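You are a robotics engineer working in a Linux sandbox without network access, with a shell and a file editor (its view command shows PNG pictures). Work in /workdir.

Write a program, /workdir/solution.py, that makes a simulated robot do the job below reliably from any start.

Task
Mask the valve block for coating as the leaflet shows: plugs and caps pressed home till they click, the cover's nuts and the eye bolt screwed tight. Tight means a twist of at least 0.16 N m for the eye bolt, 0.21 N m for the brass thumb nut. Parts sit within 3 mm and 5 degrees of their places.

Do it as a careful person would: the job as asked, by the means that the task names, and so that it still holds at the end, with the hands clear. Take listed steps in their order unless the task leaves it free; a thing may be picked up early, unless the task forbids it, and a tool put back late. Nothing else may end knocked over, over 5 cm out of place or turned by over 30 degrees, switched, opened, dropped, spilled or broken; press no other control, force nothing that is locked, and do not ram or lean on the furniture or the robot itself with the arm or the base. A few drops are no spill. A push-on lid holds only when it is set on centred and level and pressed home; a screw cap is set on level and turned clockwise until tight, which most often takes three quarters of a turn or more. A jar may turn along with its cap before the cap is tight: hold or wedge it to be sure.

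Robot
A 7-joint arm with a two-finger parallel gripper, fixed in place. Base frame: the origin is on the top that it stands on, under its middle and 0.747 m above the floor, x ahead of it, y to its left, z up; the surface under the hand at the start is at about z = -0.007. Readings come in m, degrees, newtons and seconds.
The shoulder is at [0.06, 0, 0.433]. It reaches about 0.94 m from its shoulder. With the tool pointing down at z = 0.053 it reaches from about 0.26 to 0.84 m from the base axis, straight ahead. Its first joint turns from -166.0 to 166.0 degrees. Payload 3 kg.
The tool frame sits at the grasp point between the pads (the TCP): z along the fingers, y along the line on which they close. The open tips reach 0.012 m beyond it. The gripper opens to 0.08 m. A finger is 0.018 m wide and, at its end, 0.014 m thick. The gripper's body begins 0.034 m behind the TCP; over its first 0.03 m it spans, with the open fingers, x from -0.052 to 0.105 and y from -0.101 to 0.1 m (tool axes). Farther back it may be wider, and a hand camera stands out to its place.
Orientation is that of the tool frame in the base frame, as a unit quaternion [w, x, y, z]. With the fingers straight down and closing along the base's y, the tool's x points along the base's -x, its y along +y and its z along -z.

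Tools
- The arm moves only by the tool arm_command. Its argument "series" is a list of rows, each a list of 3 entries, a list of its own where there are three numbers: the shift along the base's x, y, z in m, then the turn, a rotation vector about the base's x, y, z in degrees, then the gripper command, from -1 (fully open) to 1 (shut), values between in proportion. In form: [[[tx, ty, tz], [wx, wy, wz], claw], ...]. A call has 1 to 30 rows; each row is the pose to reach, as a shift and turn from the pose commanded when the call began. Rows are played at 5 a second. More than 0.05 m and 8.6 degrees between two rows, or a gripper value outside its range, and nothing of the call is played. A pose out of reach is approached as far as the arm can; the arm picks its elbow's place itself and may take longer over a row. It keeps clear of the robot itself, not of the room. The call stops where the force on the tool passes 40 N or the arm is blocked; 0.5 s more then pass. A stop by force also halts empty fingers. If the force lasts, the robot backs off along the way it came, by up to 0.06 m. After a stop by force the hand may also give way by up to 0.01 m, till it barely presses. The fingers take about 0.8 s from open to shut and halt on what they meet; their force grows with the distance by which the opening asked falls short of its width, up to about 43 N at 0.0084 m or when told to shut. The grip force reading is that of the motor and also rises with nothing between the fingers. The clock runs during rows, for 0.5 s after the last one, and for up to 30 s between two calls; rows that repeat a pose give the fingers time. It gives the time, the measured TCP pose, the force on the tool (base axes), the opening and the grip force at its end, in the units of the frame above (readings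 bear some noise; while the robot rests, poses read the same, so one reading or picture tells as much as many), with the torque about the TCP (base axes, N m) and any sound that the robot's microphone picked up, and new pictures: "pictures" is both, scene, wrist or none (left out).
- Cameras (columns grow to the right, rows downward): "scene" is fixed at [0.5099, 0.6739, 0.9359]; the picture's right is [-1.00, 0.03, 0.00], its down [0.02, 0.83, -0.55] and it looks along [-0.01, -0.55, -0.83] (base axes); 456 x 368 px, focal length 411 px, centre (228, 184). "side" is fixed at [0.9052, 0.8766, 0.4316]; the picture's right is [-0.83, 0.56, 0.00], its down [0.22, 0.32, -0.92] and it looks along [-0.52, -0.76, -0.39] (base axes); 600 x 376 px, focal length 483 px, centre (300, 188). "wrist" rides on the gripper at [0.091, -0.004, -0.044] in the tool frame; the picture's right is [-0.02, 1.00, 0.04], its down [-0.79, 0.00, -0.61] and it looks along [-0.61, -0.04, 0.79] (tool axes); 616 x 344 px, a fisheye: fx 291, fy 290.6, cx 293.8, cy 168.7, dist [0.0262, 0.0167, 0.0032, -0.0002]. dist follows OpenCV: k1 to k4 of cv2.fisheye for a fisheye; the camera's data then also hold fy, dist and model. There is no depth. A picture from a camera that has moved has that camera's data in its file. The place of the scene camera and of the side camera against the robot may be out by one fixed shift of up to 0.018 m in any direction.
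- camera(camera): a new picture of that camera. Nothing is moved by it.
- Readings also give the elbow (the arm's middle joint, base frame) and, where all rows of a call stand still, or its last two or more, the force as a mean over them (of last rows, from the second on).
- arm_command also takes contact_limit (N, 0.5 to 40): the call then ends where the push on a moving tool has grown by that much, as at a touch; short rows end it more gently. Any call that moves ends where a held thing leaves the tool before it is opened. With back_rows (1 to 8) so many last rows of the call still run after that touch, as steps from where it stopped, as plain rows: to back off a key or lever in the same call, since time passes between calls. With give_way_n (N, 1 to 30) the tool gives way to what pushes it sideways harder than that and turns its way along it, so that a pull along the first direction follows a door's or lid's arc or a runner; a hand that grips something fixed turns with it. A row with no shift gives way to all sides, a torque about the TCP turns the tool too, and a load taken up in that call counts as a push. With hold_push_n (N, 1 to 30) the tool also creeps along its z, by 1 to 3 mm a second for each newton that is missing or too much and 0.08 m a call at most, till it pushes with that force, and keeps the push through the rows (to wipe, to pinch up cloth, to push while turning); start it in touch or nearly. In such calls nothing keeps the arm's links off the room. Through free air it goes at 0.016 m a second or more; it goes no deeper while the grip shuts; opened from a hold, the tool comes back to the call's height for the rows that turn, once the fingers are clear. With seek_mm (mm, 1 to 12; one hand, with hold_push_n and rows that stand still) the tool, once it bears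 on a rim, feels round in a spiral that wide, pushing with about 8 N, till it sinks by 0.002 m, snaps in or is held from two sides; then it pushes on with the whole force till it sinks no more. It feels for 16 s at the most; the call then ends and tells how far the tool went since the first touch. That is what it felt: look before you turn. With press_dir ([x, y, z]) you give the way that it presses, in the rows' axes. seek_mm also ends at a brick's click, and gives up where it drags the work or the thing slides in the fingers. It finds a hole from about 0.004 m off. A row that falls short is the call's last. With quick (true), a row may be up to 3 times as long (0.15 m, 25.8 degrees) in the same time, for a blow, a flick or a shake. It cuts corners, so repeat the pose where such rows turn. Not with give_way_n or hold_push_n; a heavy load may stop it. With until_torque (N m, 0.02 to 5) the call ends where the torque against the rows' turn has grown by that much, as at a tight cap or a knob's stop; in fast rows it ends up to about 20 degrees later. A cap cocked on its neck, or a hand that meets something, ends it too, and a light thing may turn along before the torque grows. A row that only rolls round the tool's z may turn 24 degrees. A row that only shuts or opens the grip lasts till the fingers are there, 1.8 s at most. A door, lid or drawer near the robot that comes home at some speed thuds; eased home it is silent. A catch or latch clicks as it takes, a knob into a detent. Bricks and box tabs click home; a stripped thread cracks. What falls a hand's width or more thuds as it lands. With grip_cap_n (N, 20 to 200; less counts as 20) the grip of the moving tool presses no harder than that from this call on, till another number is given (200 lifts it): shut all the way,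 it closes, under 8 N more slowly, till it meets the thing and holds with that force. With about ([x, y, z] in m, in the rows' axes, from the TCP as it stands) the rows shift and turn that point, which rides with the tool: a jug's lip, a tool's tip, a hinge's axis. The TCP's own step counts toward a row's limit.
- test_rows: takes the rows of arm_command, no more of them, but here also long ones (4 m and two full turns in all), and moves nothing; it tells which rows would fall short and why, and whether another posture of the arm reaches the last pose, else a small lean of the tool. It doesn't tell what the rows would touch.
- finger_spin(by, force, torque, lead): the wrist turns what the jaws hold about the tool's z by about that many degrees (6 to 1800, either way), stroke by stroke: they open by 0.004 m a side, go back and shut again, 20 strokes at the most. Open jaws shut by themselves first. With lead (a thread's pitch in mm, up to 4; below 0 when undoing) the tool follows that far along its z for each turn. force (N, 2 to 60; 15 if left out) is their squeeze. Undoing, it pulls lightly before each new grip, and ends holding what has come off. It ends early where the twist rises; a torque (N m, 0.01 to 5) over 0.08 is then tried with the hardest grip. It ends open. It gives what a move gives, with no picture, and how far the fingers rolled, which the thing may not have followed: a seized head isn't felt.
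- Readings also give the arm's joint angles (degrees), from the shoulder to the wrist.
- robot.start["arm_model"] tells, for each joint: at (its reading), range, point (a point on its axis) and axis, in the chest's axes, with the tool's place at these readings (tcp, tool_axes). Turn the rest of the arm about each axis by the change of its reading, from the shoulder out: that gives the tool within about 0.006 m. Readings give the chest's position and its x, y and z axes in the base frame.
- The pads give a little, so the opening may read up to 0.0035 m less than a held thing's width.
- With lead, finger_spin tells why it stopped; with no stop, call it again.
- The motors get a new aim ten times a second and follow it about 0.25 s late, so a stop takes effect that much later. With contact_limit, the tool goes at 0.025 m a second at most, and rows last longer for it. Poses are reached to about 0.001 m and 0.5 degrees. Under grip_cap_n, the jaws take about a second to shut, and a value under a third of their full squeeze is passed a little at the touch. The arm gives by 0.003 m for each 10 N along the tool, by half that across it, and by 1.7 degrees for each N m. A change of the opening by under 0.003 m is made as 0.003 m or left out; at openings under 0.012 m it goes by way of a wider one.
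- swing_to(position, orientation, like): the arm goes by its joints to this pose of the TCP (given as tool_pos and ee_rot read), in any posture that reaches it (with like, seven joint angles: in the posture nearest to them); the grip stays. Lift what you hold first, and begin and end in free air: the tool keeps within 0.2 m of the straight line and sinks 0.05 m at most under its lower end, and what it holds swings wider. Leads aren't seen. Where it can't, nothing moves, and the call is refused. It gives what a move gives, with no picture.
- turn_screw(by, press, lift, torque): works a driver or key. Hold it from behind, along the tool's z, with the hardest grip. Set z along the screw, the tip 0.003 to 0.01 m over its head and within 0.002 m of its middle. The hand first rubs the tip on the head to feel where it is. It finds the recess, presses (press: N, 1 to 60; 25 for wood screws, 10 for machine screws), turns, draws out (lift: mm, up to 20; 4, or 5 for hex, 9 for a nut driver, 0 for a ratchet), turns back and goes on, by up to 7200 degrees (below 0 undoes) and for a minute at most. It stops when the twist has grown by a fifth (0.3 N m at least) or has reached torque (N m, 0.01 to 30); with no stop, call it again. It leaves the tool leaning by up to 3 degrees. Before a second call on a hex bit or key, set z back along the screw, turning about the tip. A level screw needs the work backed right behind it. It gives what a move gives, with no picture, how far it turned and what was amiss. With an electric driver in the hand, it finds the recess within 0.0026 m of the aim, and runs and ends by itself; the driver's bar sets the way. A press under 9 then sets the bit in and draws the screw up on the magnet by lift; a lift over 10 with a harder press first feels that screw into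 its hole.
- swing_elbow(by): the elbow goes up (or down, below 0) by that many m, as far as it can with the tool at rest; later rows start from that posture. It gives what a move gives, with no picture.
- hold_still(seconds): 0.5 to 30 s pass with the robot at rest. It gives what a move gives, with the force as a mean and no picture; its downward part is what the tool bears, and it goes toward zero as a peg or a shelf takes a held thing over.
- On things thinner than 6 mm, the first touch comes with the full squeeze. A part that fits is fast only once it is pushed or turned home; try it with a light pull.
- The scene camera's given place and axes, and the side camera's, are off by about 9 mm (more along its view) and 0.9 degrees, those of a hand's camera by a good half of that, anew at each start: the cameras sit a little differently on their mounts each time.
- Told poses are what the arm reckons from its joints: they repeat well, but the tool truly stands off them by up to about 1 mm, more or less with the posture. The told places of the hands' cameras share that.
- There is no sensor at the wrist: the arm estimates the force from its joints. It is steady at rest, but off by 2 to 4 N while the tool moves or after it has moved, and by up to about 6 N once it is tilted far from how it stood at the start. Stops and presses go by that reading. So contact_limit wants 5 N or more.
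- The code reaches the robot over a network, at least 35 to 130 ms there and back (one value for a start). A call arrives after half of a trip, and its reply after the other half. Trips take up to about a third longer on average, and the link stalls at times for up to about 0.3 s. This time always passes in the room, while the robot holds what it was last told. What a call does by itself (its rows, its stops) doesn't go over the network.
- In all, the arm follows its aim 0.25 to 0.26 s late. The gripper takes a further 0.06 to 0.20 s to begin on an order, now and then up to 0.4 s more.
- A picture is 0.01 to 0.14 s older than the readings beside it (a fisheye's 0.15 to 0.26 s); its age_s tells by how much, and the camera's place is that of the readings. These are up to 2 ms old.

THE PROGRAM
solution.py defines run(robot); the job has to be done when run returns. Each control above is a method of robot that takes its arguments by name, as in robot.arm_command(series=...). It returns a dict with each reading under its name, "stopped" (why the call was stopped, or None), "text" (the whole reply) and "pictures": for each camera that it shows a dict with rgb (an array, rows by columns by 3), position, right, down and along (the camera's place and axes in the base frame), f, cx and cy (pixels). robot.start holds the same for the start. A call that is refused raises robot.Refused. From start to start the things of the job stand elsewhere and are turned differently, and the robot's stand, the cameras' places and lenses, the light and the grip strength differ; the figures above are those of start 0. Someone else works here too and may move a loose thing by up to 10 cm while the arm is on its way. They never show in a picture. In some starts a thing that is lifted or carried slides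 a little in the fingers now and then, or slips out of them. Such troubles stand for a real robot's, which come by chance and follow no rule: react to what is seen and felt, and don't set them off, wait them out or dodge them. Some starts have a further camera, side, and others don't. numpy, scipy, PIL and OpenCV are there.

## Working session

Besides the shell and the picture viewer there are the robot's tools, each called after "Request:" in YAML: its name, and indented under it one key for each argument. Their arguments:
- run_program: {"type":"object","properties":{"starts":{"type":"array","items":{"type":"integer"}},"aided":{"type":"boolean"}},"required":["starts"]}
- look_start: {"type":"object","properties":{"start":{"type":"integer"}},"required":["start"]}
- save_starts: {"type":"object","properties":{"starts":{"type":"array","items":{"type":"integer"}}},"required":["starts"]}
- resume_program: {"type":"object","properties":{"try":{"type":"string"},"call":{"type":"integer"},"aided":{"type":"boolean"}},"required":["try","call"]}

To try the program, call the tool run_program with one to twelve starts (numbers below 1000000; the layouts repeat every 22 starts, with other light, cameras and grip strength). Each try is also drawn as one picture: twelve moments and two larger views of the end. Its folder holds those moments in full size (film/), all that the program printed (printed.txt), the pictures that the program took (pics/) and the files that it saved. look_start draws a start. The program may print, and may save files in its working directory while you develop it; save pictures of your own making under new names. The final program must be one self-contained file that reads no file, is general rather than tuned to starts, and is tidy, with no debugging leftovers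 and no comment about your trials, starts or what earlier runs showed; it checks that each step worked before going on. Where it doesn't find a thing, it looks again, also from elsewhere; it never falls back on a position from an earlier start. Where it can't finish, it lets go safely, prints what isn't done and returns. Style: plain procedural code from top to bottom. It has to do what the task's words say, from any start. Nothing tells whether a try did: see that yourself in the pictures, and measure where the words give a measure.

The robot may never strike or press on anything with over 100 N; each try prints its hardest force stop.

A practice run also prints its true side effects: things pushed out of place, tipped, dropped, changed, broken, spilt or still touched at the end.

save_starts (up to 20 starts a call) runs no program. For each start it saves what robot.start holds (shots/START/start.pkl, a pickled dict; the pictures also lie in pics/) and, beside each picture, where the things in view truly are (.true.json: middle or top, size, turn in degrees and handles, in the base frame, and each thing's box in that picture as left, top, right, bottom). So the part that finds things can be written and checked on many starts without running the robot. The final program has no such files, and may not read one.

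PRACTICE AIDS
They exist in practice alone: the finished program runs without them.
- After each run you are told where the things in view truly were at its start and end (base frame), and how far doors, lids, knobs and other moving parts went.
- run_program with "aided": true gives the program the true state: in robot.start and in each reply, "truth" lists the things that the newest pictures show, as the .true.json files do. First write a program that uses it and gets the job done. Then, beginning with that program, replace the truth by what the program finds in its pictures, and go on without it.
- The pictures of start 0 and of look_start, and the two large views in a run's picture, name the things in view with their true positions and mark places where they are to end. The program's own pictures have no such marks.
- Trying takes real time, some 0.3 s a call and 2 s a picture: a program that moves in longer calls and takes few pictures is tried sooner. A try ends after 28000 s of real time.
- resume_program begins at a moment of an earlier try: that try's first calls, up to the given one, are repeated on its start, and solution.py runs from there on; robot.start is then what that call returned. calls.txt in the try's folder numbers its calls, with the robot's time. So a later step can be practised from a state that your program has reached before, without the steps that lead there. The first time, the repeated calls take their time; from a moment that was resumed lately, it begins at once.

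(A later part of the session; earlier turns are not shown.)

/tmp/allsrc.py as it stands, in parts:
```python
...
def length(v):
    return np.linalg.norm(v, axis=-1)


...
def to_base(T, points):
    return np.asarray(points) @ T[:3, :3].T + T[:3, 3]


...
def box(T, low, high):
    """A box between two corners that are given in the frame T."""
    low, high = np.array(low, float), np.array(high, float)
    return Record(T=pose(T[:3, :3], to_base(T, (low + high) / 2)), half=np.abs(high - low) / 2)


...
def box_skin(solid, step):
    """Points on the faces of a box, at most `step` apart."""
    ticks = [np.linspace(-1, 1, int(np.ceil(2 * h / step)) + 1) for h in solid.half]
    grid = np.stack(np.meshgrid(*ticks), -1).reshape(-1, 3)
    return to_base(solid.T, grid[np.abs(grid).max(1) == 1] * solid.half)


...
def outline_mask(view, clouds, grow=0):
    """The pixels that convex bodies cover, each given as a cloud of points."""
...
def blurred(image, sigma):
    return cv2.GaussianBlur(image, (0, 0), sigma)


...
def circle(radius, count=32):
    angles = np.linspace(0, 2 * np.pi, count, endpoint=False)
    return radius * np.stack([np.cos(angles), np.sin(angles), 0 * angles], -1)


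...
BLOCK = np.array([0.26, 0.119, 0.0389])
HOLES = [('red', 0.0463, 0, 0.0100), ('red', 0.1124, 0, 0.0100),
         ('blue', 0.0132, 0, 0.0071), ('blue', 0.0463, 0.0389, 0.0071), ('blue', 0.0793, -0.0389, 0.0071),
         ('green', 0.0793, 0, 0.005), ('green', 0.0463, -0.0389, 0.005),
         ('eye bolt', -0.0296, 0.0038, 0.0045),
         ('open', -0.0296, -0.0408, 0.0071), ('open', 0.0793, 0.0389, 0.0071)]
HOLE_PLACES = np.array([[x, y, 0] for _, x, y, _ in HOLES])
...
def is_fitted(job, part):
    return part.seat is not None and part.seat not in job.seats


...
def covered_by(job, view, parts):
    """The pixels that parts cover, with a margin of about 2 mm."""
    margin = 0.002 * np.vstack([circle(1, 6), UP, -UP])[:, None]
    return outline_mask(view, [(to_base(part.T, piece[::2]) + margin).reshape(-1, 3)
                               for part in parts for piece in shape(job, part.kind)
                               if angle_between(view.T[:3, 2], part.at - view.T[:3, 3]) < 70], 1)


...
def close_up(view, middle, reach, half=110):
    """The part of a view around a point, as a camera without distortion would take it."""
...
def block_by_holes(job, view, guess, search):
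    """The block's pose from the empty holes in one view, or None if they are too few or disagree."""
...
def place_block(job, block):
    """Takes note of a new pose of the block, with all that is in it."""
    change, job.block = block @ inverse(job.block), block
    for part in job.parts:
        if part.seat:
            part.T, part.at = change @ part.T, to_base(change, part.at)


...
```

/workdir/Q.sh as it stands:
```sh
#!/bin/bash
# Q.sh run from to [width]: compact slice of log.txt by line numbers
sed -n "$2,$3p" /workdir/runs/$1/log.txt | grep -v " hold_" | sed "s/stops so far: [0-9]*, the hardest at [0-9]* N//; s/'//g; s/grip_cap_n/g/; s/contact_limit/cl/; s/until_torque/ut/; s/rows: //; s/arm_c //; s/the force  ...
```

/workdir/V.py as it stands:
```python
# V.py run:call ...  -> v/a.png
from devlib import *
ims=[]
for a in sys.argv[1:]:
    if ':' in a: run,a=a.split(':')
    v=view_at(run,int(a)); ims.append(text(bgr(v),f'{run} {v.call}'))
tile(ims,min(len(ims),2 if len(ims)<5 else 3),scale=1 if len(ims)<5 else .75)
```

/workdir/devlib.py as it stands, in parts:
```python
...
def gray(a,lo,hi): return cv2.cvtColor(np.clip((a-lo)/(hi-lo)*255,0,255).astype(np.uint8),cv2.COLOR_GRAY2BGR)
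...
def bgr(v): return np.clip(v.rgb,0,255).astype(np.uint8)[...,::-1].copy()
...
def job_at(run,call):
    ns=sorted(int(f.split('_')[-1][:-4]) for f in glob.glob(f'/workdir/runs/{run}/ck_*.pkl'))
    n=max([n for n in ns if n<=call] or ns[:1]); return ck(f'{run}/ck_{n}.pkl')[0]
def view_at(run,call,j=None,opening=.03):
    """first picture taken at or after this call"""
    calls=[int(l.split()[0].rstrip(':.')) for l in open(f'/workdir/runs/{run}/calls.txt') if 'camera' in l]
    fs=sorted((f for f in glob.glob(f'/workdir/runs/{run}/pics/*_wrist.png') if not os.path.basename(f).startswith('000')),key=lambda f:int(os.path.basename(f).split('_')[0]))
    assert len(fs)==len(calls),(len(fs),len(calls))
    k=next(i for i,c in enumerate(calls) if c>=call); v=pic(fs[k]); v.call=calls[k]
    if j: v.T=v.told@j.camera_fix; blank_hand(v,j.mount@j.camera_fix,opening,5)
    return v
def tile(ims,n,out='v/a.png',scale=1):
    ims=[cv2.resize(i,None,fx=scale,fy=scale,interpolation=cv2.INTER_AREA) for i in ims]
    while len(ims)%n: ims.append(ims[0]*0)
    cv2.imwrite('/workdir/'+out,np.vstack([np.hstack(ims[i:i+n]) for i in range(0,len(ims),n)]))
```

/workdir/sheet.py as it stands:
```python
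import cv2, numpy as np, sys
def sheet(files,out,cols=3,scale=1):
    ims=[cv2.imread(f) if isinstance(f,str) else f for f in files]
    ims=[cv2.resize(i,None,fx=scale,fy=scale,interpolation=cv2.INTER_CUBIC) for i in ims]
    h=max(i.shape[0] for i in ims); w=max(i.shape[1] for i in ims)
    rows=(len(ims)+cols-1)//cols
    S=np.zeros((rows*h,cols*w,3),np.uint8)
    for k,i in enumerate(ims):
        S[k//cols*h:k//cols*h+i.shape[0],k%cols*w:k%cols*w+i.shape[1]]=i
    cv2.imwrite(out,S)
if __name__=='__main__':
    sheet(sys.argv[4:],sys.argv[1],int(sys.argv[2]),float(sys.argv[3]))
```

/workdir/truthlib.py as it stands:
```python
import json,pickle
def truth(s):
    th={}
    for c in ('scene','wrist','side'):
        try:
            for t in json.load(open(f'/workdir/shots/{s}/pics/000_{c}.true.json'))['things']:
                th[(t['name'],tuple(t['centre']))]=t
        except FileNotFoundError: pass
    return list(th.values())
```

Request:
run_program:
  starts: [154,156,157,158,159,160,162,163,164,165,170,174]

```text
start 154: the program ran to its end; ended at 1941 s after 1129 calls; force stops 0; side effects: none; picture: runs/050_start154/film.png
truly, at the start (base frame, m): flange cover middle [0.372, 0.278, -0.001], turned -148.0 degrees; red masking plug middle [0.263, 0.058, 0.006], turned -105.0 degrees; red masking plug middle [0.301, 0.184, 0.006], turned -90.0 degrees; blue masking plug middle [0.396, -0.001, 0.002], turned -71.0 degrees; blue masking plug middle [0.535, -0.034, 0.002], turned 147.0 degrees; blue masking plug middle [0.257, -0.032, 0.002], turned 137.0 degrees; green masking plug middle [0.401, -0.2, 0.001], turned -160.0 degrees; green masking plug middle [0.237, -0.189, 0.0], turned -33.0 degrees; yellow stud cap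 middle [0.352, -0.276, 0.001], turned -134.0 degrees; yellow stud cap middle [0.814, 0.333, 0.001], turned 55.0 degrees; yellow stud cap middle [0.497, 0.243, 0.001], turned 54.0 degrees; yellow stud cap middle [0.478, 0.362, 0.001], turned 35.0 degrees; brass thumb nut middle [0.381, 0.076, 0.002], turned 30.0 degrees; brass thumb nut middle [0.197, -0.25, 0.002], turned 51.0 degrees; eye bolt middle [0.473, -0.091, 0.001], turned 8.0 degrees; valve block middle [0.551, 0.147, 0.027], turned -120.0 degrees
truly, at the end (base frame, m): flange cover middle [0.597, 0.23, 0.043], turned -120.0 degrees; red masking plug middle [0.495, 0.05, 0.037], turned -6.0 degrees; red masking plug middle [0.527, 0.107, 0.037], turned 12.0 degrees; blue masking plug middle [0.477, 0.097, 0.037], turned 146.0 degrees; blue masking plug middle [0.543, 0.135, 0.037], turned -12.0 degrees; blue masking plug middle [0.561, 0.087, 0.037], turned -92.0 degrees; green masking plug middle [0.494, 0.126, 0.037], turned 33.0 degrees; green masking plug middle [0.511, 0.078, 0.037], turned -101.0 degrees; yellow stud cap middle [0.459, 0.07, 0.044], turned -104.0 degrees; yellow stud cap middle [0.53, 0.03, 0.044], turned -141.0 degrees; yellow stud cap middle [0.579, 0.115, 0.044], turned -179.0 degrees; yellow stud cap middle [0.508, 0.155, 0.044], turned 121.0 degrees; brass thumb nut middle [0.628, 0.213, 0.058], turned 119.0 degrees; brass thumb nut middle [0.568, 0.248, 0.058], turned -143.0 degrees; eye bolt middle [0.568, 0.17, 0.045], turned -25.0 degrees; valve block middle [0.55, 0.147, 0.027], turned -120.0 degrees

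start 156: the program ran to its end; ended at 1623 s after 980 calls; force stops 1, the hardest at 40 N; side effects: none; picture: runs/050_start156/film.png
truly, at the start (base frame, m): flange cover middle [0.287, -0.007, -0.002], turned -30.0 degrees; red masking plug middle [0.498, -0.478, 0.004], turned 132.0 degrees; red masking plug middle [0.53, -0.553, 0.004], turned 13.0 degrees; blue masking plug middle [0.641, -0.575, 0.0], turned 6.0 degrees; blue masking plug middle [0.695, -0.403, 0.0], turned 25.0 degrees; blue masking plug middle [0.619, -0.388, 0.0], turned 139.0 degrees; green masking plug middle [0.4, -0.329, -0.001], turned -42.0 degrees; green masking plug middle [0.542, -0.618, -0.001], turned 135.0 degrees; yellow stud cap middle [0.266, -0.196, -0.001], turned -102.0 degrees; yellow stud cap middle [0.289, -0.341, -0.001], turned 68.0 degrees; yellow stud cap middle [0.138, -0.178, -0.001], turned 80.0 degrees; yellow stud cap middle [0.595, -0.573, -0.001], turned -80.0 degrees; brass thumb nut middle [0.296, -0.232, 0.0], turned 151.0 degrees; brass thumb nut middle [0.657, -0.508, 0.0], turned -144.0 degrees; eye bolt middle [0.317, -0.42, -0.001], turned -30.0 degrees; leaflet middle [0.694, -0.078, 0.134], turned -47.0 degrees
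truly, at the end (base frame, m): flange cover middle [0.369, -0.138, 0.042], turned 143.0 degrees; red masking plug middle [0.537, -0.265, 0.035], turned 5.0 degrees; red masking plug middle [0.484, -0.225, 0.035], turned -97.0 degrees; blue masking plug middle [0.508, -0.194, 0.035], turned -18.0 degrees; blue masking plug middle [0.458, -0.205, 0.035], turned -160.0 degrees; blue masking plug middle [0.487, -0.276, 0.035], turned -168.0 degrees; green masking plug middle [0.511, -0.245, 0.035], turned -70.0 degrees; green masking plug middle [0.461, -0.256, 0.035], turned -46.0 degrees; yellow stud cap middle [0.433, -0.237, 0.043], turned -65.0 degrees; yellow stud cap middle [0.483, -0.172, 0.043], turned -94.0 degrees; yellow stud cap middle [0.513, -0.297, 0.043], turned -97.0 degrees; yellow stud cap middle [0.562, -0.232, 0.043], turned -116.0 degrees; brass thumb nut middle [0.348, -0.166, 0.056], turned -2.0 degrees; brass thumb nut middle [0.657, -0.508, 0.0], turned -144.0 degrees; eye bolt middle [0.317, -0.42, -0.001], turned -30.0 degrees; valve block middle [0.447, -0.197, 0.026], turned -37.0 degrees
Trying again, since the block cannot be slid to a better place.
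Trying again, since the block cannot be slid to a better place.
Trying again, since the block cannot be slid to a better place.
Trying again, since the block cannot be slid to a better place.
Trying again, since the block cannot be slid to a better place.
Trying again, since the block cannot be slid to a better place.
Trying again, since the block cannot be slid to a better place.
Trying again, since the block cannot be slid to a better place.
Trying again, since the block cannot be slid to a better place.
Trying again, since the block cannot be slid to a better place.
Stopped, since no try with a nut has worked. Not fitted: nut, eye bolt.

start 157: the program ran to its end; ended at 1870 s after 1108 calls; force stops 3, the hardest at 48 N; side effects: none; picture: runs/050_start157/film.png
truly, at the start (base frame, m): flange cover middle [0.413, 0.329, -0.001], turned 84.0 degrees; red masking plug middle [0.46, -0.387, 0.006], turned 141.0 degrees; red masking plug middle [0.271, -0.367, 0.006], turned -123.0 degrees; blue masking plug middle [0.139, -0.274, 0.002], turned 171.0 degrees; blue masking plug middle [0.221, -0.43, 0.002], turned -111.0 degrees; blue masking plug middle [0.407, -0.335, 0.002], turned -15.0 degrees; green masking plug middle [0.408, -0.536, 0.0], turned 161.0 degrees; green masking plug middle [0.27, -0.105, 0.0], turned 143.0 degrees; yellow stud cap middle [0.329, 0.104, 0.0], turned -122.0 degrees; yellow stud cap middle [0.224, 0.115, 0.0], turned -152.0 degrees; yellow stud cap middle [0.478, -0.44, 0.0], turned -135.0 degrees; yellow stud cap middle [0.161, -0.08, 0.0], turned 29.0 degrees; brass thumb nut middle [0.226, -0.254, 0.001], turned -119.0 degrees; brass thumb nut middle [0.174, -0.119, 0.001], turned -131.0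 degrees; eye bolt middle [0.25, -0.53, 0.0], turned -72.0 degrees; plug holder middle [0.339, -0.364, 0.004], turned -88.0 degrees
truly, at the end (base frame, m): flange cover middle [0.352, 0.014, 0.046], turned -86.0 degrees; red masking plug middle [0.366, -0.21, 0.039], turned -48.0 degrees; red masking plug middle [0.361, -0.139, 0.039], turned -99.0 degrees; blue masking plug middle [0.359, -0.104, 0.039], turned -120.0 degrees; blue masking plug middle [0.403, -0.137, 0.039], turned -98.0 degrees; blue masking plug middle [0.322, -0.177, 0.039], turned -179.0 degrees; green masking plug middle [0.364, -0.174, 0.039], turned -174.0 degrees; green masking plug middle [0.32, -0.142, 0.039], turned -173.0 degrees; yellow stud cap middle [0.315, -0.107, 0.047], turned 118.0 degrees; yellow stud cap middle [0.409, -0.207, 0.047], turned -151.0 degrees; yellow stud cap middle [0.322, -0.212, 0.047], turned 136.0 degrees; yellow stud cap middle [0.402, -0.101, 0.047], turned 88.0 degrees; brass thumb nut middle [0.389, 0.016, 0.061], turned 102.0 degrees; brass thumb nut middle [0.314, 0.011, 0.061], turned -33.0 degrees; eye bolt middle [0.36, -0.058, 0.048], turned -16.0 degrees; valve block middle [0.358, -0.09, 0.029], turned -86.0 degrees

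start 158: the program ran to its end; ended at 1257 s after 585 calls; force stops 2, the hardest at 48 N; side effects: none; picture: runs/050_start158/film.png
truly, at the start (base frame, m): flange cover middle [0.151, 0.466, 0.002], turned -60.0 degrees; red masking plug middle [0.652, -0.117, 0.008], turned -24.0 degrees; red masking plug middle [0.494, -0.146, 0.008], turned 116.0 degrees; blue masking plug middle [0.36, -0.079, 0.005], turned -43.0 degrees; blue masking plug middle [0.703, 0.034, 0.005], turned 93.0 degrees; blue masking plug middle [0.578, -0.072, 0.005], turned -93.0 degrees; green masking plug middle [0.596, 0.122, 0.003], turned 16.0 degrees; green masking plug middle [0.23, 0.144, 0.003], turned -128.0 degrees; yellow stud cap middle [0.232, 0.068, 0.003], turned 152.0 degrees; yellow stud cap middle [0.715, -0.127, 0.003], turned 2.0 degrees; yellow stud cap middle [0.291, 0.051, 0.003], turned -61.0 degrees; yellow stud cap middle [0.155, 0.222, 0.003], turned 37.0 degrees; brass thumb nut middle [0.071, 0.324, 0.004], turned 79.0 degrees; brass thumb nut middle [0.594, -0.13, 0.004], turned -92.0 degrees; eye bolt middle [0.385, -0.003, 0.003], turned -163.0 degrees; leaflet middle [0.543, 0.358, 0.122], turned -31.0 degrees
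truly, at the end (base frame, m): flange cover middle [0.151, 0.466, 0.002], turned -60.0 degrees; red masking plug middle [0.394, 0.145, 0.039], turned 50.0 degrees; red masking plug middle [0.348, 0.19, 0.039], turned 5.0 degrees; blue masking plug middle [0.345, 0.14, 0.039], turned 34.0 degrees; blue masking plug middle [0.374, 0.217, 0.039], turned 6.0 degrees; blue masking plug middle [0.325, 0.212, 0.039], turned 43.0 degrees; green masking plug middle [0.322, 0.162, 0.039], turned -47.0 degrees; green masking plug middle [0.134, 0.173, 0.003], turned -125.0 degrees; yellow stud cap middle [0.232, 0.068, 0.003], turned 152.0 degrees; yellow stud cap middle [0.715, -0.127, 0.003], turned 2.0 degrees; yellow stud cap middle [0.291, 0.051, 0.003], turned -61.0 degrees; yellow stud cap middle [0.155, 0.222, 0.003], turned 37.0 degrees; brass thumb nut middle [0.071, 0.324, 0.004], turned 79.0 degrees; brass thumb nut middle [0.594, -0.13, 0.004], turned -92.0 degrees; eye bolt middle [0.385, -0.003, 0.003], turned -163.0 degrees; valve block middle [0.315, 0.221, 0.029], turned -44.0 degrees
Trying again, since the green no longer lies as it did.
Trying again, since the block cannot be slid to a better place.
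Trying again, since the block cannot be slid to a better place.
Trying again, since the block cannot be slid to a better place.
Trying again, since the block cannot be slid to a better place.
Trying again, since the block cannot be slid to a better place.
Trying again, since the block cannot be slid to a better place.
Trying again, since the block cannot be slid to a better place.
Trying again, since the block cannot be slid to a better place.
Trying again, since the block cannot be slid to a better place.
Trying again, since the block cannot be slid to a better place.
Stopped, since no try with a green has worked. Not fitted: green, cap, cap, cap, cap, cover, nut, nut, eye bolt.

start 159: the program ran to its end; ended at 1923 s after 1161 calls; force stops 5, the hardest at 52 N; side effects: none; picture: runs/050_start159/film.png
truly, at the start (base frame, m): flange cover middle [0.13, 0.399, 0.001], turned -35.0 degrees; red masking plug middle [0.41, -0.144, 0.007], turned 58.0 degrees; red masking plug middle [0.333, -0.098, 0.007], turned 123.0 degrees; blue masking plug middle [0.371, -0.222, 0.003], turned 153.0 degrees; blue masking plug middle [0.648, -0.11, 0.003], turned 111.0 degrees; blue masking plug middle [0.56, -0.089, 0.003], turned -23.0 degrees; green masking plug middle [0.7, -0.266, 0.002], turned -148.0 degrees; green masking plug middle [0.261, -0.016, 0.002], turned -132.0 degrees; yellow stud cap middle [0.369, -0.078, 0.002], turned 110.0 degrees; yellow stud cap middle [0.27, 0.053, 0.002], turned 135.0 degrees; yellow stud cap middle [0.255, 0.114, 0.002], turned 27.0 degrees; yellow stud cap middle [0.483, -0.201, 0.002], turned -66.0 degrees; brass thumb nut middle [0.353, 0.299, 0.003], turned 42.0 degrees; brass thumb nut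 middle [0.359, -0.348, 0.003], turned -94.0 degrees; eye bolt middle [0.678, -0.326, 0.002], turned 173.0 degrees; leaflet middle [0.582, 0.202, 0.12], turned -49.0 degrees
truly, at the end (base frame, m): flange cover middle [0.346, 0.102, 0.043], turned -41.0 degrees; red masking plug middle [0.451, 0.01, 0.037], turned 9.0 degrees; red masking plug middle [0.499, -0.032, 0.037], turned -39.0 degrees; blue masking plug middle [0.426, 0.031, 0.037], turned 90.0 degrees; blue masking plug middle [0.45, -0.039, 0.037], turned -45.0 degrees; blue masking plug middle [0.475, 0.039, 0.037], turned -44.0 degrees; green masking plug middle [0.475, -0.011, 0.037], turned -21.0 degrees; green masking plug middle [0.426, -0.018, 0.037], turned -36.0 degrees; yellow stud cap middle [0.452, 0.061, 0.045], turned 115.0 degrees; yellow stud cap middle [0.4, 0.001, 0.045], turned 90.0 degrees; yellow stud cap middle [0.525, -0.002, 0.045], turned -115.0 degrees; yellow stud cap middle [0.473, -0.062, 0.045], turned -161.0 degrees; brass thumb nut middle [0.323, 0.076, 0.058], turned 22.0 degrees; brass thumb nut middle [0.367, 0.127, 0.058], turned 39.0 degrees; eye bolt middle [0.398, 0.061, 0.045], turned 145.0 degrees; valve block middle [0.416, 0.04, 0.028], turned -41.0 degrees
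Trying again, since the cap is not to be seen between the fingers.
Trying again, since the cap is not to be seen between the fingers.
Trying again, since the hand could not rise: stopped in row 4: the held thing left the tool; the commanded pose is now the measured one.

start 160: the program ran to its end; ended at 1814 s after 1143 calls; force stops 0; side effects: none; picture: runs/050_start160/film.png
truly, at the start (base frame, m): flange cover middle [0.25, 0.398, 0.004], turned 4.0 degrees; red masking plug middle [0.63, -0.409, 0.01], turned -100.0 degrees; red masking plug middle [0.841, -0.267, 0.01], turned -37.0 degrees; blue masking plug middle [0.455, -0.256, 0.007], turned 173.0 degrees; blue masking plug middle [0.684, -0.296, 0.007], turned 132.0 degrees; blue masking plug middle [0.591, -0.336, 0.007], turned -123.0 degrees; green masking plug middle [0.751, -0.122, 0.005], turned -30.0 degrees; green masking plug middle [0.599, -0.248, 0.005], turned 107.0 degrees; yellow stud cap middle [0.714, -0.394, 0.005], turned 57.0 degrees; yellow stud cap middle [0.413, -0.133, 0.005], turned 8.0 degrees; yellow stud cap middle [0.407, -0.079, 0.005], turned 83.0 degrees; yellow stud cap middle [0.47, -0.179, 0.005], turned -90.0 degrees; brass thumb nut middle [0.347, -0.042, 0.006], turned -80.0 degrees; brass thumb nut middle [0.868, -0.181, 0.006], turned -81.0 degrees; eye bolt middle [0.755, -0.354, 0.005], turned -93.0 degrees; leaflet middle [0.651, 0.212, 0.122], turned -45.0 degrees
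truly, at the end (base frame, m): flange cover middle [0.427, 0.065, 0.046], turned -41.0 degrees; red masking plug middle [0.532, -0.027, 0.04], turned -28.0 degrees; red masking plug middle [0.58, -0.068, 0.04], turned 20.0 degrees; blue masking plug middle [0.508, -0.006, 0.04], turned 61.0 degrees; blue masking plug middle [0.556, 0.002, 0.04], turned -23.0 degrees; blue masking plug middle [0.532, -0.076, 0.04], turned -43.0 degrees; green masking plug middle [0.556, -0.048, 0.04], turned -37.0 degrees; green masking plug middle [0.507, -0.055, 0.04], turned -30.0 degrees; yellow stud cap middle [0.555, -0.098, 0.048], turned 5.0 degrees; yellow stud cap middle [0.482, -0.036, 0.048], turned -114.0 degrees; yellow stud cap middle [0.533, 0.024, 0.048], turned -173.0 degrees; yellow stud cap middle [0.606, -0.038, 0.048], turned 29.0 degrees; brass thumb nut middle [0.405, 0.038, 0.061], turned -112.0 degrees; brass thumb nut middle [0.449, 0.09, 0.061], turned 68.0 degrees; eye bolt middle [0.501, 0.036, 0.043], turned -70.0 degrees
Trying again, since the fingers get no hold to turn the eye bolt.
Stopped, since no eye bolt is to be found that can be fitted. Not fitted: eye bolt.

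start 162: the program ran to its end; ended at 1936 s after 1199 calls; force stops 2, the hardest at 40 N; side effects: none; picture: runs/050_start162/film.png
truly, at the start (base frame, m): flange cover middle [0.03, 0.369, -0.002], turned -22.0 degrees; red masking plug middle [0.644, 0.083, 0.004], turned -4.0 degrees; red masking plug middle [0.58, -0.013, 0.004], turned 91.0 degrees; blue masking plug middle [0.735, 0.094, 0.0], turned -77.0 degrees; blue masking plug middle [0.795, 0.098, 0.0], turned -79.0 degrees; blue masking plug middle [0.776, 0.195, 0.0], turned 136.0 degrees; green masking plug middle [0.49, 0.082, -0.001], turned -58.0 degrees; green masking plug middle [0.356, 0.374, -0.001], turned -34.0 degrees; yellow stud cap middle [0.267, 0.133, -0.001], turned -128.0 degrees; yellow stud cap middle [0.421, 0.043, -0.001], turned 69.0 degrees; yellow stud cap middle [0.159, 0.201, -0.001], turned 153.0 degrees; yellow stud cap middle [0.263, 0.022, -0.001], turned 165.0 degrees; brass thumb nut middle [0.389, 0.015, 0.0], turned 143.0 degrees; brass thumb nut middle [0.421, 0.157, 0.0], turned -178.0 degrees; eye bolt middle [0.778, 0.039, -0.001], turned -64.0 degrees; plug holder middle [0.646, 0.169, 0.002], turned -15.0 degrees
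truly, at the end (base frame, m): flange cover middle [0.289, 0.289, 0.039], turned -15.0 degrees; red masking plug middle [0.483, 0.238, 0.034], turned -76.0 degrees; red masking plug middle [0.422, 0.254, 0.034], turned -21.0 degrees; blue masking plug middle [0.392, 0.262, 0.034], turned 71.0 degrees; blue masking plug middle [0.432, 0.29, 0.034], turned 4.0 degrees; blue masking plug middle [0.443, 0.21, 0.034], turned -93.0 degrees; green masking plug middle [0.413, 0.218, 0.034], turned -3.0 degrees; green masking plug middle [0.453, 0.246, 0.034], turned 64.0 degrees; yellow stud cap middle [0.473, 0.2, 0.041], turned -143.0 degrees; yellow stud cap middle [0.402, 0.3, 0.041], turned 180.0 degrees; yellow stud cap middle [0.382, 0.225, 0.042], turned 101.0 degrees; yellow stud cap middle [0.493, 0.276, 0.041], turned -9.0 degrees; brass thumb nut middle [0.298, 0.322, 0.054], turned -27.0 degrees; brass thumb nut middle [0.281, 0.257, 0.054], turned -14.0 degrees; eye bolt middle [0.353, 0.276, 0.049], turned 135.0 degrees
Trying again, since the cap does not go onto its stud.
Trying again, since the cap does not go onto its stud.
Trying again, since the cap is not to be seen between the fingers.
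Trying again, since a move ended short: stopped in row 2: the force on the tool changed by as much as was asked; the commanded pose now lies on the row's line, as far along as the tool got.
Stopped, since no eye bolt is to be found that can be fitted. Not fitted: eye bolt.

start 163: the program ran to its end; ended at 2066 s after 1296 calls; force stops 0; side effects: none; picture: runs/050_start163/film.png
truly, at the start (base frame, m): flange cover middle [0.031, 0.327, 0.003], turned -58.0 degrees; red masking plug middle [0.351, 0.025, 0.009], turned 173.0 degrees; red masking plug middle [0.829, 0.062, 0.009], turned -55.0 degrees; blue masking plug middle [0.731, -0.007, 0.006], turned -92.0 degrees; blue masking plug middle [0.643, 0.242, 0.006], turned -43.0 degrees; blue masking plug middle [0.54, 0.022, 0.006], turned 58.0 degrees; green masking plug middle [0.641, -0.022, 0.004], turned -152.0 degrees; green masking plug middle [0.478, 0.091, 0.004], turned 141.0 degrees; yellow stud cap middle [0.27, 0.087, 0.004], turned -136.0 degrees; yellow stud cap middle [0.199, 0.199, 0.004], turned 88.0 degrees; yellow stud cap middle [0.553, -0.082, 0.004], turned -48.0 degrees; yellow stud cap middle [0.198, 0.299, 0.004], turned 22.0 degrees; brass thumb nut middle [0.85, 0.218, 0.005], turned -16.0 degrees; brass thumb nut middle [0.788, 0.027, 0.005], turned 41.0 degrees; eye bolt middle [0.609, 0.103, 0.004], turned -143.0 degrees; valve block middle [0.368, 0.246, 0.03], turned -3.0 degrees
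truly, at the end (base frame, m): flange cover middle [0.275, 0.249, 0.045], turned -2.0 degrees; red masking plug middle [0.478, 0.241, 0.039], turned -157.0 degrees; red masking plug middle [0.414, 0.243, 0.039], turned 10.0 degrees; blue masking plug middle [0.444, 0.204, 0.039], turned -6.0 degrees; blue masking plug middle [0.415, 0.281, 0.039], turned -111.0 degrees; blue masking plug middle [0.382, 0.245, 0.039], turned 129.0 degrees; green masking plug middle [0.446, 0.242, 0.039], turned -21.0 degrees; green masking plug middle [0.412, 0.206, 0.039], turned -21.0 degrees; yellow stud cap middle [0.384, 0.284, 0.047], turned 49.0 degrees; yellow stud cap middle [0.38, 0.205, 0.047], turned -98.0 degrees; yellow stud cap middle [0.479, 0.28, 0.047], turned 60.0 degrees; yellow stud cap middle [0.476, 0.201, 0.047], turned 55.0 degrees; brass thumb nut middle [0.276, 0.283, 0.06], turned 129.0 degrees; brass thumb nut middle [0.273, 0.215, 0.06], turned 49.0 degrees; eye bolt middle [0.341, 0.25, 0.048], turned 176.0 degrees; valve block middle [0.369, 0.245, 0.03], turned -2.0 degrees
Trying again, since a swing ended short: the held thing left the tool; the commanded pose is now the measured one.
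Trying again, since a swing ended short: the held thing left the tool; the commanded pose is now the measured one.
Trying again, since a swing ended short: the held thing left the tool; the commanded pose is now the measured one.
Trying again, since a swing ended short: the held thing left the tool; the commanded pose is now the measured one.
Trying again, since a swing ended short: the held thing left the tool; the commanded pose is now the measured one.
Trying again, since a swing ended short: the held thing left the tool; the commanded pose is now the measured one.

start 164: the program ran to its end; ended at 2115 s after 1233 calls; force stops 2, the hardest at 42 N; side effects: none; picture: runs/050_start164/film.png
truly, at the start (base frame, m): flange cover middle [0.269, 0.604, 0.0], turned 22.0 degrees; red masking plug middle [0.32, -0.104, 0.006], turned 14.0 degrees; red masking plug middle [0.171, 0.131, 0.006], turned 147.0 degrees; blue masking plug middle [0.42, -0.032, 0.003], turned 96.0 degrees; blue masking plug middle [0.232, 0.314, 0.003], turned 73.0 degrees; blue masking plug middle [0.236, -0.104, 0.003], turned 29.0 degrees; green masking plug middle [0.188, 0.329, 0.001], turned -129.0 degrees; green masking plug middle [0.223, -0.032, 0.001], turned 27.0 degrees; yellow stud cap middle [0.252, 0.171, 0.001], turned -164.0 degrees; yellow stud cap middle [0.249, 0.414, 0.001], turned 166.0 degrees; yellow stud cap middle [0.484, 0.54, 0.001], turned 175.0 degrees; yellow stud cap middle [0.176, 0.198, 0.001], turned 82.0 degrees; brass thumb nut middle [0.561, 0.591, 0.002], turned -155.0 degrees; brass thumb nut middle [0.163, -0.036, 0.002], turned -92.0 degrees; eye bolt middle [0.448, 0.057, 0.001], turned 166.0 degrees; valve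 block middle [0.412, 0.349, 0.027], turned -104.0 degrees
truly, at the end (base frame, m): flange cover middle [0.434, 0.44, 0.042], turned 77.0 degrees; red masking plug middle [0.388, 0.242, 0.036], turned -8.0 degrees; red masking plug middle [0.402, 0.304, 0.036], turned -9.0 degrees; blue masking plug middle [0.439, 0.296, 0.036], turned -69.0 degrees; blue masking plug middle [0.409, 0.335, 0.036], turned 22.0 degrees; blue masking plug middle [0.358, 0.282, 0.036], turned 119.0 degrees; green masking plug middle [0.395, 0.273, 0.036], turned -177.0 degrees; green masking plug middle [0.365, 0.313, 0.036], turned -70.0 degrees; yellow stud cap middle [0.371, 0.344, 0.044], turned -146.0 degrees; yellow stud cap middle [0.448, 0.327, 0.044], turned 148.0 degrees; yellow stud cap middle [0.426, 0.233, 0.044], turned -103.0 degrees; yellow stud cap middle [0.349, 0.251, 0.044], turned -167.0 degrees; brass thumb nut middle [0.4, 0.447, 0.057], turned -125.0 degrees; brass thumb nut middle [0.466, 0.432, 0.057], turned -10.0 degrees; eye bolt middle [0.422, 0.375, 0.044], turned 81.0 degrees; valve block middle [0.412, 0.348, 0.027], turned -103.0 degrees
Trying again, since a swing ended short: the force on the tool passed its limit at 42 N (the readings are from after the stop); the commanded pose is now the measured one.
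Trying again, since a move ended short: the hand is held back.
Trying again, since a move ended short: the hand is held back.
Trying again, since a move ended short: the hand is held back.
Trying again, since a move ended short: the hand is held back.

start 165: the program ran to its end; ended at 1340 s after 833 calls; force stops 0; side effects: none; picture: runs/050_start165/film.png
truly, at the start (base frame, m): flange cover middle [-0.006, 0.559, 0.002], turned -80.0 degrees; red masking plug middle [0.495, 0.121, 0.008], turned -167.0 degrees; red masking plug middle [0.407, 0.068, 0.008], turned -111.0 degrees; blue masking plug middle [0.808, 0.205, 0.005], turned 39.0 degrees; blue masking plug middle [0.604, 0.21, 0.005], turned 26.0 degrees; blue masking plug middle [0.848, 0.018, 0.005], turned -44.0 degrees; green masking plug middle [0.66, 0.222, 0.003], turned 77.0 degrees; green masking plug middle [0.595, -0.011, 0.003], turned -34.0 degrees; yellow stud cap middle [0.847, 0.178, 0.004], turned 147.0 degrees; yellow stud cap middle [0.359, 0.117, 0.004], turned 0.0 degrees; yellow stud cap middle [0.414, 0.322, 0.004], turned -17.0 degrees; yellow stud cap middle [0.731, 0.338, 0.004], turned 9.0 degrees; brass thumb nut middle [0.596, 0.057, 0.005], turned 127.0 degrees; brass thumb nut middle [0.206, 0.279, 0.005], turned 19.0 degrees; eye bolt middle [0.74, -0.042, 0.004], turned 122.0 degrees; valve block middle [0.431, 0.232, 0.029], turned -12.0 degrees
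truly, at the end (base frame, m): flange cover middle [-0.006, 0.559, 0.002], turned -80.0 degrees; red masking plug middle [0.536, 0.21, 0.038], turned 59.0 degrees; red masking plug middle [0.475, 0.223, 0.038], turned 45.0 degrees; blue masking plug middle [0.498, 0.18, 0.038], turned -115.0 degrees; blue masking plug middle [0.444, 0.229, 0.038], turned 90.0 degrees; blue masking plug middle [0.483, 0.259, 0.038], turned -97.0 degrees; green masking plug middle [0.506, 0.216, 0.038], turned 82.0 degrees; green masking plug middle [0.467, 0.187, 0.038], turned 0.0 degrees; yellow stud cap middle [0.93, 0.14, 0.004], turned 47.0 degrees; yellow stud cap middle [0.452, 0.267, 0.046], turned 159.0 degrees; yellow stud cap middle [0.436, 0.191, 0.046], turned -176.0 degrees; yellow stud cap middle [0.545, 0.248, 0.046], turned -94.0 degrees; brass thumb nut middle [0.596, 0.057, 0.005], turned 127.0 degrees; brass thumb nut middle [0.206, 0.279, 0.005], turned 19.0 degrees; eye bolt middle [0.74, -0.042, 0.004], turned 122.0 degrees; valve block middle [0.431, 0.232, 0.029], turned -12.0 degrees
Trying again, since a swing ended short: the held thing left the tool; the commanded pose is now the measured one.
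Trying again, since a swing ended short: the held thing left the tool; the commanded pose is now the measured one.
Trying again, since the block cannot be slid to a better place.
Trying again, since the block cannot be slid to a better place.
Trying again, since the block cannot be slid to a better place.
Trying again, since the block cannot be slid to a better place.
Trying again, since the block cannot be slid to a better place.
Trying again, since the block cannot be slid to a better place.
Trying again, since the block cannot be slid to a better place.
Trying again, since the block cannot be slid to a better place.
Trying again, since the block cannot be slid to a better place.
Stopped, since no try with a cap has worked. Not fitted: cap, cover, nut, nut, eye bolt.

start 170: the program ran to its end; ended at 1887 s after 1159 calls; force stops 1, the hardest at 40 N; side effects: none; picture: runs/050_start170/film.png
truly, at the start (base frame, m): flange cover middle [0.465, 0.032, 0.004], turned 141.0 degrees; red masking plug middle [0.359, 0.184, 0.01], turned -84.0 degrees; red masking plug middle [0.455, 0.588, 0.01], turned 7.0 degrees; blue masking plug middle [0.557, 0.561, 0.006], turned -125.0 degrees; blue masking plug middle [0.397, 0.206, 0.006], turned -8.0 degrees; blue masking plug middle [0.337, 0.244, 0.006], turned 80.0 degrees; green masking plug middle [0.221, 0.423, 0.005], turned -143.0 degrees; green masking plug middle [0.378, 0.543, 0.005], turned 150.0 degrees; yellow stud cap middle [0.226, 0.049, 0.005], turned -90.0 degrees; yellow stud cap middle [0.576, 0.248, 0.005], turned 15.0 degrees; yellow stud cap middle [0.447, 0.237, 0.005], turned -162.0 degrees; yellow stud cap middle [0.568, 0.357, 0.005], turned 165.0 degrees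; brass thumb nut middle [0.333, 0.007, 0.006], turned -94.0 degrees; brass thumb nut middle [0.519, 0.185, 0.006], turned 111.0 degrees; eye bolt middle [0.469, 0.339, 0.005], turned 12.0 degrees; leaflet middle [0.002, 0.441, 0.127], turned 45.0 degrees
truly, at the end (base frame, m): flange cover middle [0.172, 0.241, 0.048], turned 48.0 degrees; red masking plug middle [0.314, 0.402, 0.042], turned -75.0 degrees; red masking plug middle [0.269, 0.352, 0.042], turned 171.0 degrees; blue masking plug middle [0.247, 0.326, 0.042], turned -112.0 degrees; blue masking plug middle [0.321, 0.351, 0.042], turned -90.0 degrees; blue masking plug middle [0.239, 0.378, 0.042], turned -128.0 degrees; green masking plug middle [0.291, 0.377, 0.042], turned 166.0 degrees; green masking plug middle [0.299, 0.325, 0.042], turned 38.0 degrees; yellow stud cap middle [0.278, 0.299, 0.05], turned -68.0 degrees; yellow stud cap middle [0.282, 0.43, 0.05], turned -75.0 degrees; yellow stud cap middle [0.216, 0.354, 0.05], turned -104.0 degrees; yellow stud cap middle [0.345, 0.375, 0.05], turned -64.0 degrees; brass thumb nut middle [0.145, 0.265, 0.064], turned 174.0 degrees; brass thumb nut middle [0.199, 0.218, 0.064], turned 87.0 degrees; eye bolt middle [0.215, 0.296, 0.051], turned -154.0 degrees; valve block middle [0.238, 0.316, 0.032], turned 49.0 degrees
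Trying again, since a swing ended short: the held thing left the tool; the commanded pose is now the measured one.

start 174: the program ran to its end; ended at 1807 s after 1062 calls; force stops 0; side effects: none; picture: runs/050_start174/film.png
truly, at the start (base frame, m): flange cover middle [0.486, 0.608, 0.001], turned -77.0 degrees; red masking plug middle [0.226, 0.235, 0.007], turned 74.0 degrees; red masking plug middle [0.286, 0.244, 0.007], turned 37.0 degrees; blue masking plug middle [0.56, 0.467, 0.004], turned 32.0 degrees; blue masking plug middle [0.313, 0.485, 0.004], turned 52.0 degrees; blue masking plug middle [0.015, 0.438, 0.004], turned -128.0 degrees; green masking plug middle [0.373, 0.521, 0.002], turned -159.0 degrees; green masking plug middle [0.463, 0.497, 0.002], turned -14.0 degrees; yellow stud cap middle [0.237, 0.539, 0.002], turned -53.0 degrees; yellow stud cap middle [0.703, 0.508, 0.002], turned 175.0 degrees; yellow stud cap middle [0.544, 0.562, 0.002], turned -122.0 degrees; yellow stud cap middle [0.194, 0.167, 0.002], turned 82.0 degrees; brass thumb nut middle [0.057, 0.404, 0.003], turned -14.0 degrees; brass thumb nut middle [0.05, 0.271, 0.003], turned -178.0 degrees; eye bolt middle [0.293, 0.414, 0.002], turned -168.0 degrees; plug holder middle [0.179, 0.38, 0.039], turned -123.0 degrees
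truly, at the end (base frame, m): flange cover middle [0.553, 0.28, 0.043], turned 162.0 degrees; red masking plug middle [0.362, 0.34, 0.037], turned 83.0 degrees; red masking plug middle [0.422, 0.321, 0.037], turned -89.0 degrees; blue masking plug middle [0.411, 0.286, 0.037], turned 60.0 degrees; blue masking plug middle [0.452, 0.312, 0.037], turned 39.0 degrees; blue masking plug middle [0.403, 0.366, 0.037], turned 46.0 degrees; green masking plug middle [0.433, 0.357, 0.037], turned 1.0 degrees; green masking plug middle [0.392, 0.331, 0.037], turned 159.0 degrees; yellow stud cap middle [0.35, 0.303, 0.045], turned 41.0 degrees; yellow stud cap middle [0.464, 0.349, 0.045], turned -118.0 degrees; yellow stud cap middle [0.44, 0.275, 0.045], turned -116.0 degrees; yellow stud cap middle [0.374, 0.378, 0.045], turned 68.0 degrees; brass thumb nut middle [0.563, 0.311, 0.057], turned -127.0 degrees; brass thumb nut middle [0.543, 0.248, 0.057], turned 85.0 degrees; eye bolt middle [0.49, 0.296, 0.045], turned 41.0 degrees; valve block middle [0.465, 0.308, 0.028], turned 162.0 degrees
```

```bash
cd /workdir; for s in 160 162; do echo == $s; n=$(grep -n "TROUBLE" runs/050_start$s/log.txt | grep "eye bolt\|screw_home" | head -1 | cut -d: -f1); bash Q.sh 050_start$s $((n-22)) $((n+3)) 150; tail -n +$n runs/050_start$s/log.txt | grep "likeliest" | head -5; done
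```

```text
== 160
965 1600.4 swing {q: [-29 42 1 121 -1 17 -27] dq: 0 err: .1} [.5486 -.255 .0594] F [1.9 .5 -.2] M -.25 o .0448 .0
# likeliest 2 eye bolt .79 tilt 101 [.542 -.267 .006]
968 1603.4 {g: 200 (2 [0 0 0] .0 -.22)} [.5486 -.2548 .0591] F [2.0 .4 .0] M -.28 o .0486 .0
969 1604.7 swing {q: [-28 43 1 112 -1 21 -26] dq: 0 err: .5} [.6041 -.2798 .0896] F [-.1 -.5 -.5] M -.24 o .0486 .2
970 1607.0 swing {q: [-21 66 -3 72 -13 87 -15] dq: 0 err: .3} [.5529 -.2674 .0542] F [3.4 -1.8 -.1] M -.24 o .0486 .1
# refit .82 [-.5  0.  -.2]
973 1610.7 {cl: 10 (9 [-.5 -.0 -40.0] .2 -.22)} [.5531 -.2674 .0137] F [1.4 -1.8 .4] M .05 o .0486 .1
974 1612.5 {g: 20 (2 [0 0 0] .0 1.0)} [.5531 -.2674 .0137] F [1.3 -1.7 .5] M .04 o .0315 19.0
975 1613.9 {(4 [.0 .0 40.0] .0 1.0)} [.5525 -.2673 .0541] F [1.7 -1.7 -1.7] M -.41 o .0315 19.4
976 1617.5 swing {q: [-12 50 3 91 -9 89 -96] dq: 0 err: .6} [.5517 -.113 .1315] F [1.2 -2.6 -.7] M -.38 o .0315 18.9
977 1620.2 swing {q: [-4 33 8 109 -4 91 -177] dq: 0 err: .2} [.4883 .0245 .2063] F [2.2 -1.9 .1] M -.23 o .0315 19.4
978 1621.4 swing {q: [-4 46 8 106 -6 82 -177] dq: 0 err: .3} [.4879 .0244 .1061] F [1.1 -2.3 .8] M -.2 o .0315 18.9
979 1623.2 {cl: 10 (6 [.0 .0 -28.6] .0 1.0)} [.488 .0246 .0771] F [1.9 -2.2 .4] M -.09 o .0315 19.1
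980 1625.0 {cl: 8 (6 [.0 .0 -11.4] .0 1.0)} [.4898 .0247 .0681] F [1.8 -1.4 6.4] M .02 o .0315 18.9
981 1626.7 {g: 200 (2 [0 0 0] .0 -.01)} [.4899 .0247 .0681] F [1.2 -1.8 .6] M -.02 o .0406 .1
982 1628.1 {(4 [.0 .0 40.0] .0 -.01)} [.4879 .0247 .1063] F [1.1 -1.9 -.7] M -.36 o .0406 .1
# set_in None
983 1631.5 swing {q: [-1 20 4 132 -5 19 -87] dq: 0 err: .6} [.6188 .0303 .2125] F [-.2 -1.1 .3] M -.05 o .0406 .0
984 1633.0 swing {q: [0 24 2 149 -8 7 -85] dq: 2 err: .8} [.4784 .0244 .1122] F [.4 -2.1 .2] M -.27 o .0406 .0
985 1634.0 {g: 200 (2 [0 0 0] .0 -.04)} [.4787 .0244 .1123] F [.4 -2.2 .2] M -.25 o .0406 .0
986 1636.4 {cl: 10 (9 [.0 .0 -40.0] .0 -.04)} [.4783 .024 .073] F [.3 -1.7 .8] M -.02 o .0406 .1
987 1639.0 {g: 20 (2 [0 0 0] .0 1.0)} [.4783 .024 .0729] F [.5 -1.6 .9] M .0 o .0 11.0
# TROUBLE in stroke the fingers get no hold to turn the eye bolt
988 1640.2 {(3 [.0 .0 32.9] .0 1.0)} [.4781 .0233 .1053] F [.6 -.1 -1.0] M -.07 o .0 10.8
989 1641.4 swing {q: [0 24 2 142 -9 11 -84] dq: 0 err: .6} [.5384 .026 .1349] F [-.2 -1.1 -.7] M -.1 o .0 10.9
990 1643.8 swing {q: [12 35 -3 113 -19 69 -18] dq: 0 err: .7} [.5385 .0253 .1523] F [1.8 -.8 -1.8] M -.54 o .0 10.7
   # likeliest 1 eye bolt 0.04 tilt 0 [0.478, 0.024, 0.056]
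   # likeliest 1 eye bolt 0.04 tilt 0 [0.478, 0.024, 0.056]
== 162
1168 1897.0 swing {q: [30 2 -2 126 26 48 91] dq: 5 err: .8} [.5295 .2911 .374] F [-.6 -1.7 1.8] M .17 o .0 10.9 
1171 1900.6 swing {q: [71 -21 -1 148 16 66 42] dq: 0 err: .6} [.1379 .3539 .3736] F [-.1 -1.7 1.6] M .19 o .0 11.2 
1174 1904.5 swing {q: [14 -13 -3 143 25 53 75] dq: 0 err: .8} [.4858 .126 .3733] F [-.4 -1.3 2.8] M .24 o .0 11.3 
1177 1908.0 swing {q: [13 -23 -7 149 7 71 24] dq: 0 err: .5} [.3886 .061 .3732] F [.8 -1.1 1.9] M .2 o .0 11.1 
1180 1910.8 swing {q: [5 -10 -14 136 8 71 28] dq: 3 err: .6} [.4702 -.0372 .3736] F [-.1 -.7 2.2] M .37 o .0 11.2 
1183 1914.5 swing {q: [11 30 5 87 19 63 87] dq: 0 err: .2} [.7228 .2396 .3731] F [.0 -1.8 2.6] M .17 o .0 11.4 
1186 1919.7 swing {q: [0 24 0 91 -7 83 -18] dq: 0 err: .5} [.6635 -.0203 .3732] F [.0 .5 2.1] M .27 o .0 10.9 
1189 1923.8 swing {q: [3 29 6 95 -8 46 -98] dq: 1 err: 1.2} [.7683 .0928 .3355] F [-.9 -2.3 2.0] M .12 o .0 11.5 
1190 1926.5 swing {q: [6 35 11 98 -10 8 -178] dq: 3 err: .4} [.8146 .2216 .3514] F [-1.3 -2.0 2.2] M .12 o .0 11.5 
1193 1929.3 swing {q: [4 25 2 99 -5 36 -170] dq: 2 err: .8} [.7816 .0766 .3737] F [.0 -1.2 1.5] M .03 o .0 11.2 
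1196 1933.6 swing {q: [5 24 -2 103 -52 46 -81] dq: 0 err: .3} [.7547 -.0328 .3512] F [-1.6 .3 2.9] M .16 o .0 11.3 
# search
# TROUBLE in find_part no eye bolt is to be found that can be fitted
1199 1936.4 {(4 [.0 .0 40.0] .0 1.0)} [.7545 -.0334 .3916] F [-2.2 .2 1.8] M -.08 o .0 10.8 
```

```bash
cd /workdir && n=$(grep -n "===== eye" runs/050_start162/log.txt | cut -d: -f1); bash Q.sh 050_start162 $((n+8)) $((n+60)) 150 | grep -v swing; python3 V.py 050_start160:971 991 995
```

```text
# refit .84 [-1.4 -.7  .7]
1033 1722.8 {cl: 10 (9 [-1.3 -.8 -40.0] .7 -.21)} [.7662 .0333 .007] F [-.4 -1.0 2.9] M .23 o .0488 .1 
1034 1724.8 {g: 20 (2 [0 0 0] .0 1.0)} [.7661 .0333 .0069] F [-.6 -.9 2.8] M .22 o .0312 17.8 
1035 1726.2 {(4 [.0 .0 40.0] .0 1.0)} [.7653 .0338 .0462] F [-1.3 -1.8 2.7] M .07 o .0312 17.8 
1039 1737.1 {cl: 10 (6 [.0 .0 -28.7] .0 1.0)} [.3628 .2631 .0683] F [-.8 -1.1 3.9] M .56 o .0312 17.8 
1040 1739.2 {cl: 8 (6 [.0 .0 -11.3] .0 1.0)} [.3621 .2634 .0598] F [-.5 -.6 4.7] M .57 o .0312 18.2  stopped in row 6: touch
1041 1740.2 {cl: 10 (2 [-1.3 -.9 8.7] .2 1.0)} [.3654 .2623 .0603] F [5.9 -.4 2.5] M .53 o .0215 2.6  stopped in row 2: touch
# TROUBLE in set_in a move ended short: stopped in row 2: touch
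1042 1741.7 {(4 [.0 .0 37.4] .0 1.0)} [.3617 .2635 .097] F [1.2 -.8 2.2] M .41 o .0 10.4 
# block_by_holes 2 [-5.58  1.3 ] -.82
```

View /workdir/v/a.png

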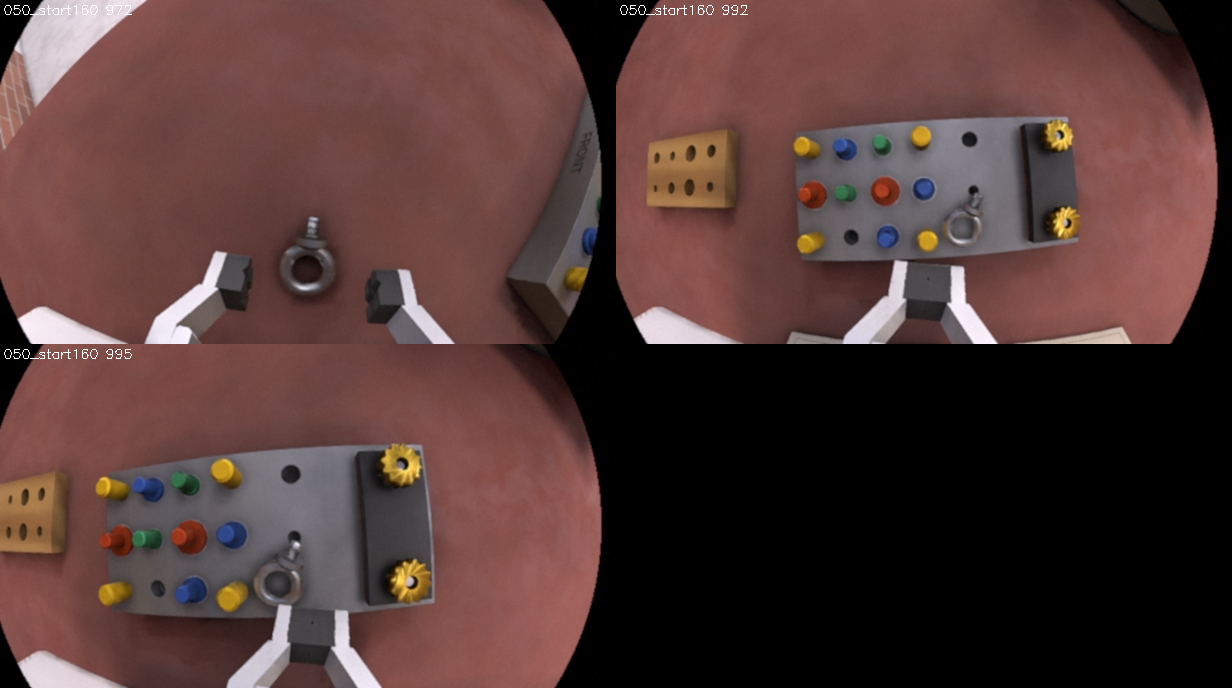

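```bash
cd /workdir; cat > t32.py <<'EOF'
from devlib import *
def bare_top(job, view):
    strip = box_skin(box(job.block, job.size * BLOCK * [-0.275, -0.48, 0], job.size * BLOCK * [0.1, 0.48, 0]), 0.02)
    holes = [to_base(job.block, job.size * (circle(radius + 0.0025, 12) + [x, y, 0])) for _, x, y, radius in HOLES]
    fitted = [part for part in job.parts if is_fitted(job, part)]
    return outline_mask(view, [strip]) & ~outline_mask(view, holes) & ~covered_by(job, view, fitted) & (view.free > 0.5)
def unevenness(job, view):
    bare=bare_top(job,view); mm=view.focal[0]/1000/length(view.T[:3,3]-to_base(job.block,HOLE_PLACES[7]))
    light=view.log.mean(-1); w=np.float32(bare)
    mean=lambda im,s: blurred(im*w,s*mm)/(blurred(w,s*mm)+1e-6)
    return bare*mean(np.minimum(np.abs(mean(light,.4)-mean(light,1.5))/.04,1),1.2)
ims=[]
for run,calls in (('050_start160',(992,995,998)),('050_start162',(1046,1049)),('044_start121',(993,1004))):
    j=job_at(run,calls[0])
    for c in calls:
        v=view_at(run,c,j,0); b=block_by_holes(j,v,j.block,.008)
        if b is not None: place_block(j,b)
        cr=close_up(v,to_base(j.block,HOLE_PLACES[7]),.06)
        ims.append(np.vstack([bgr(cr),gray(unevenness(j,cr),0,1)]))
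tile(ims,7,scale=.95)
EOF
python3 t32.py
```

```text
(no output)
```

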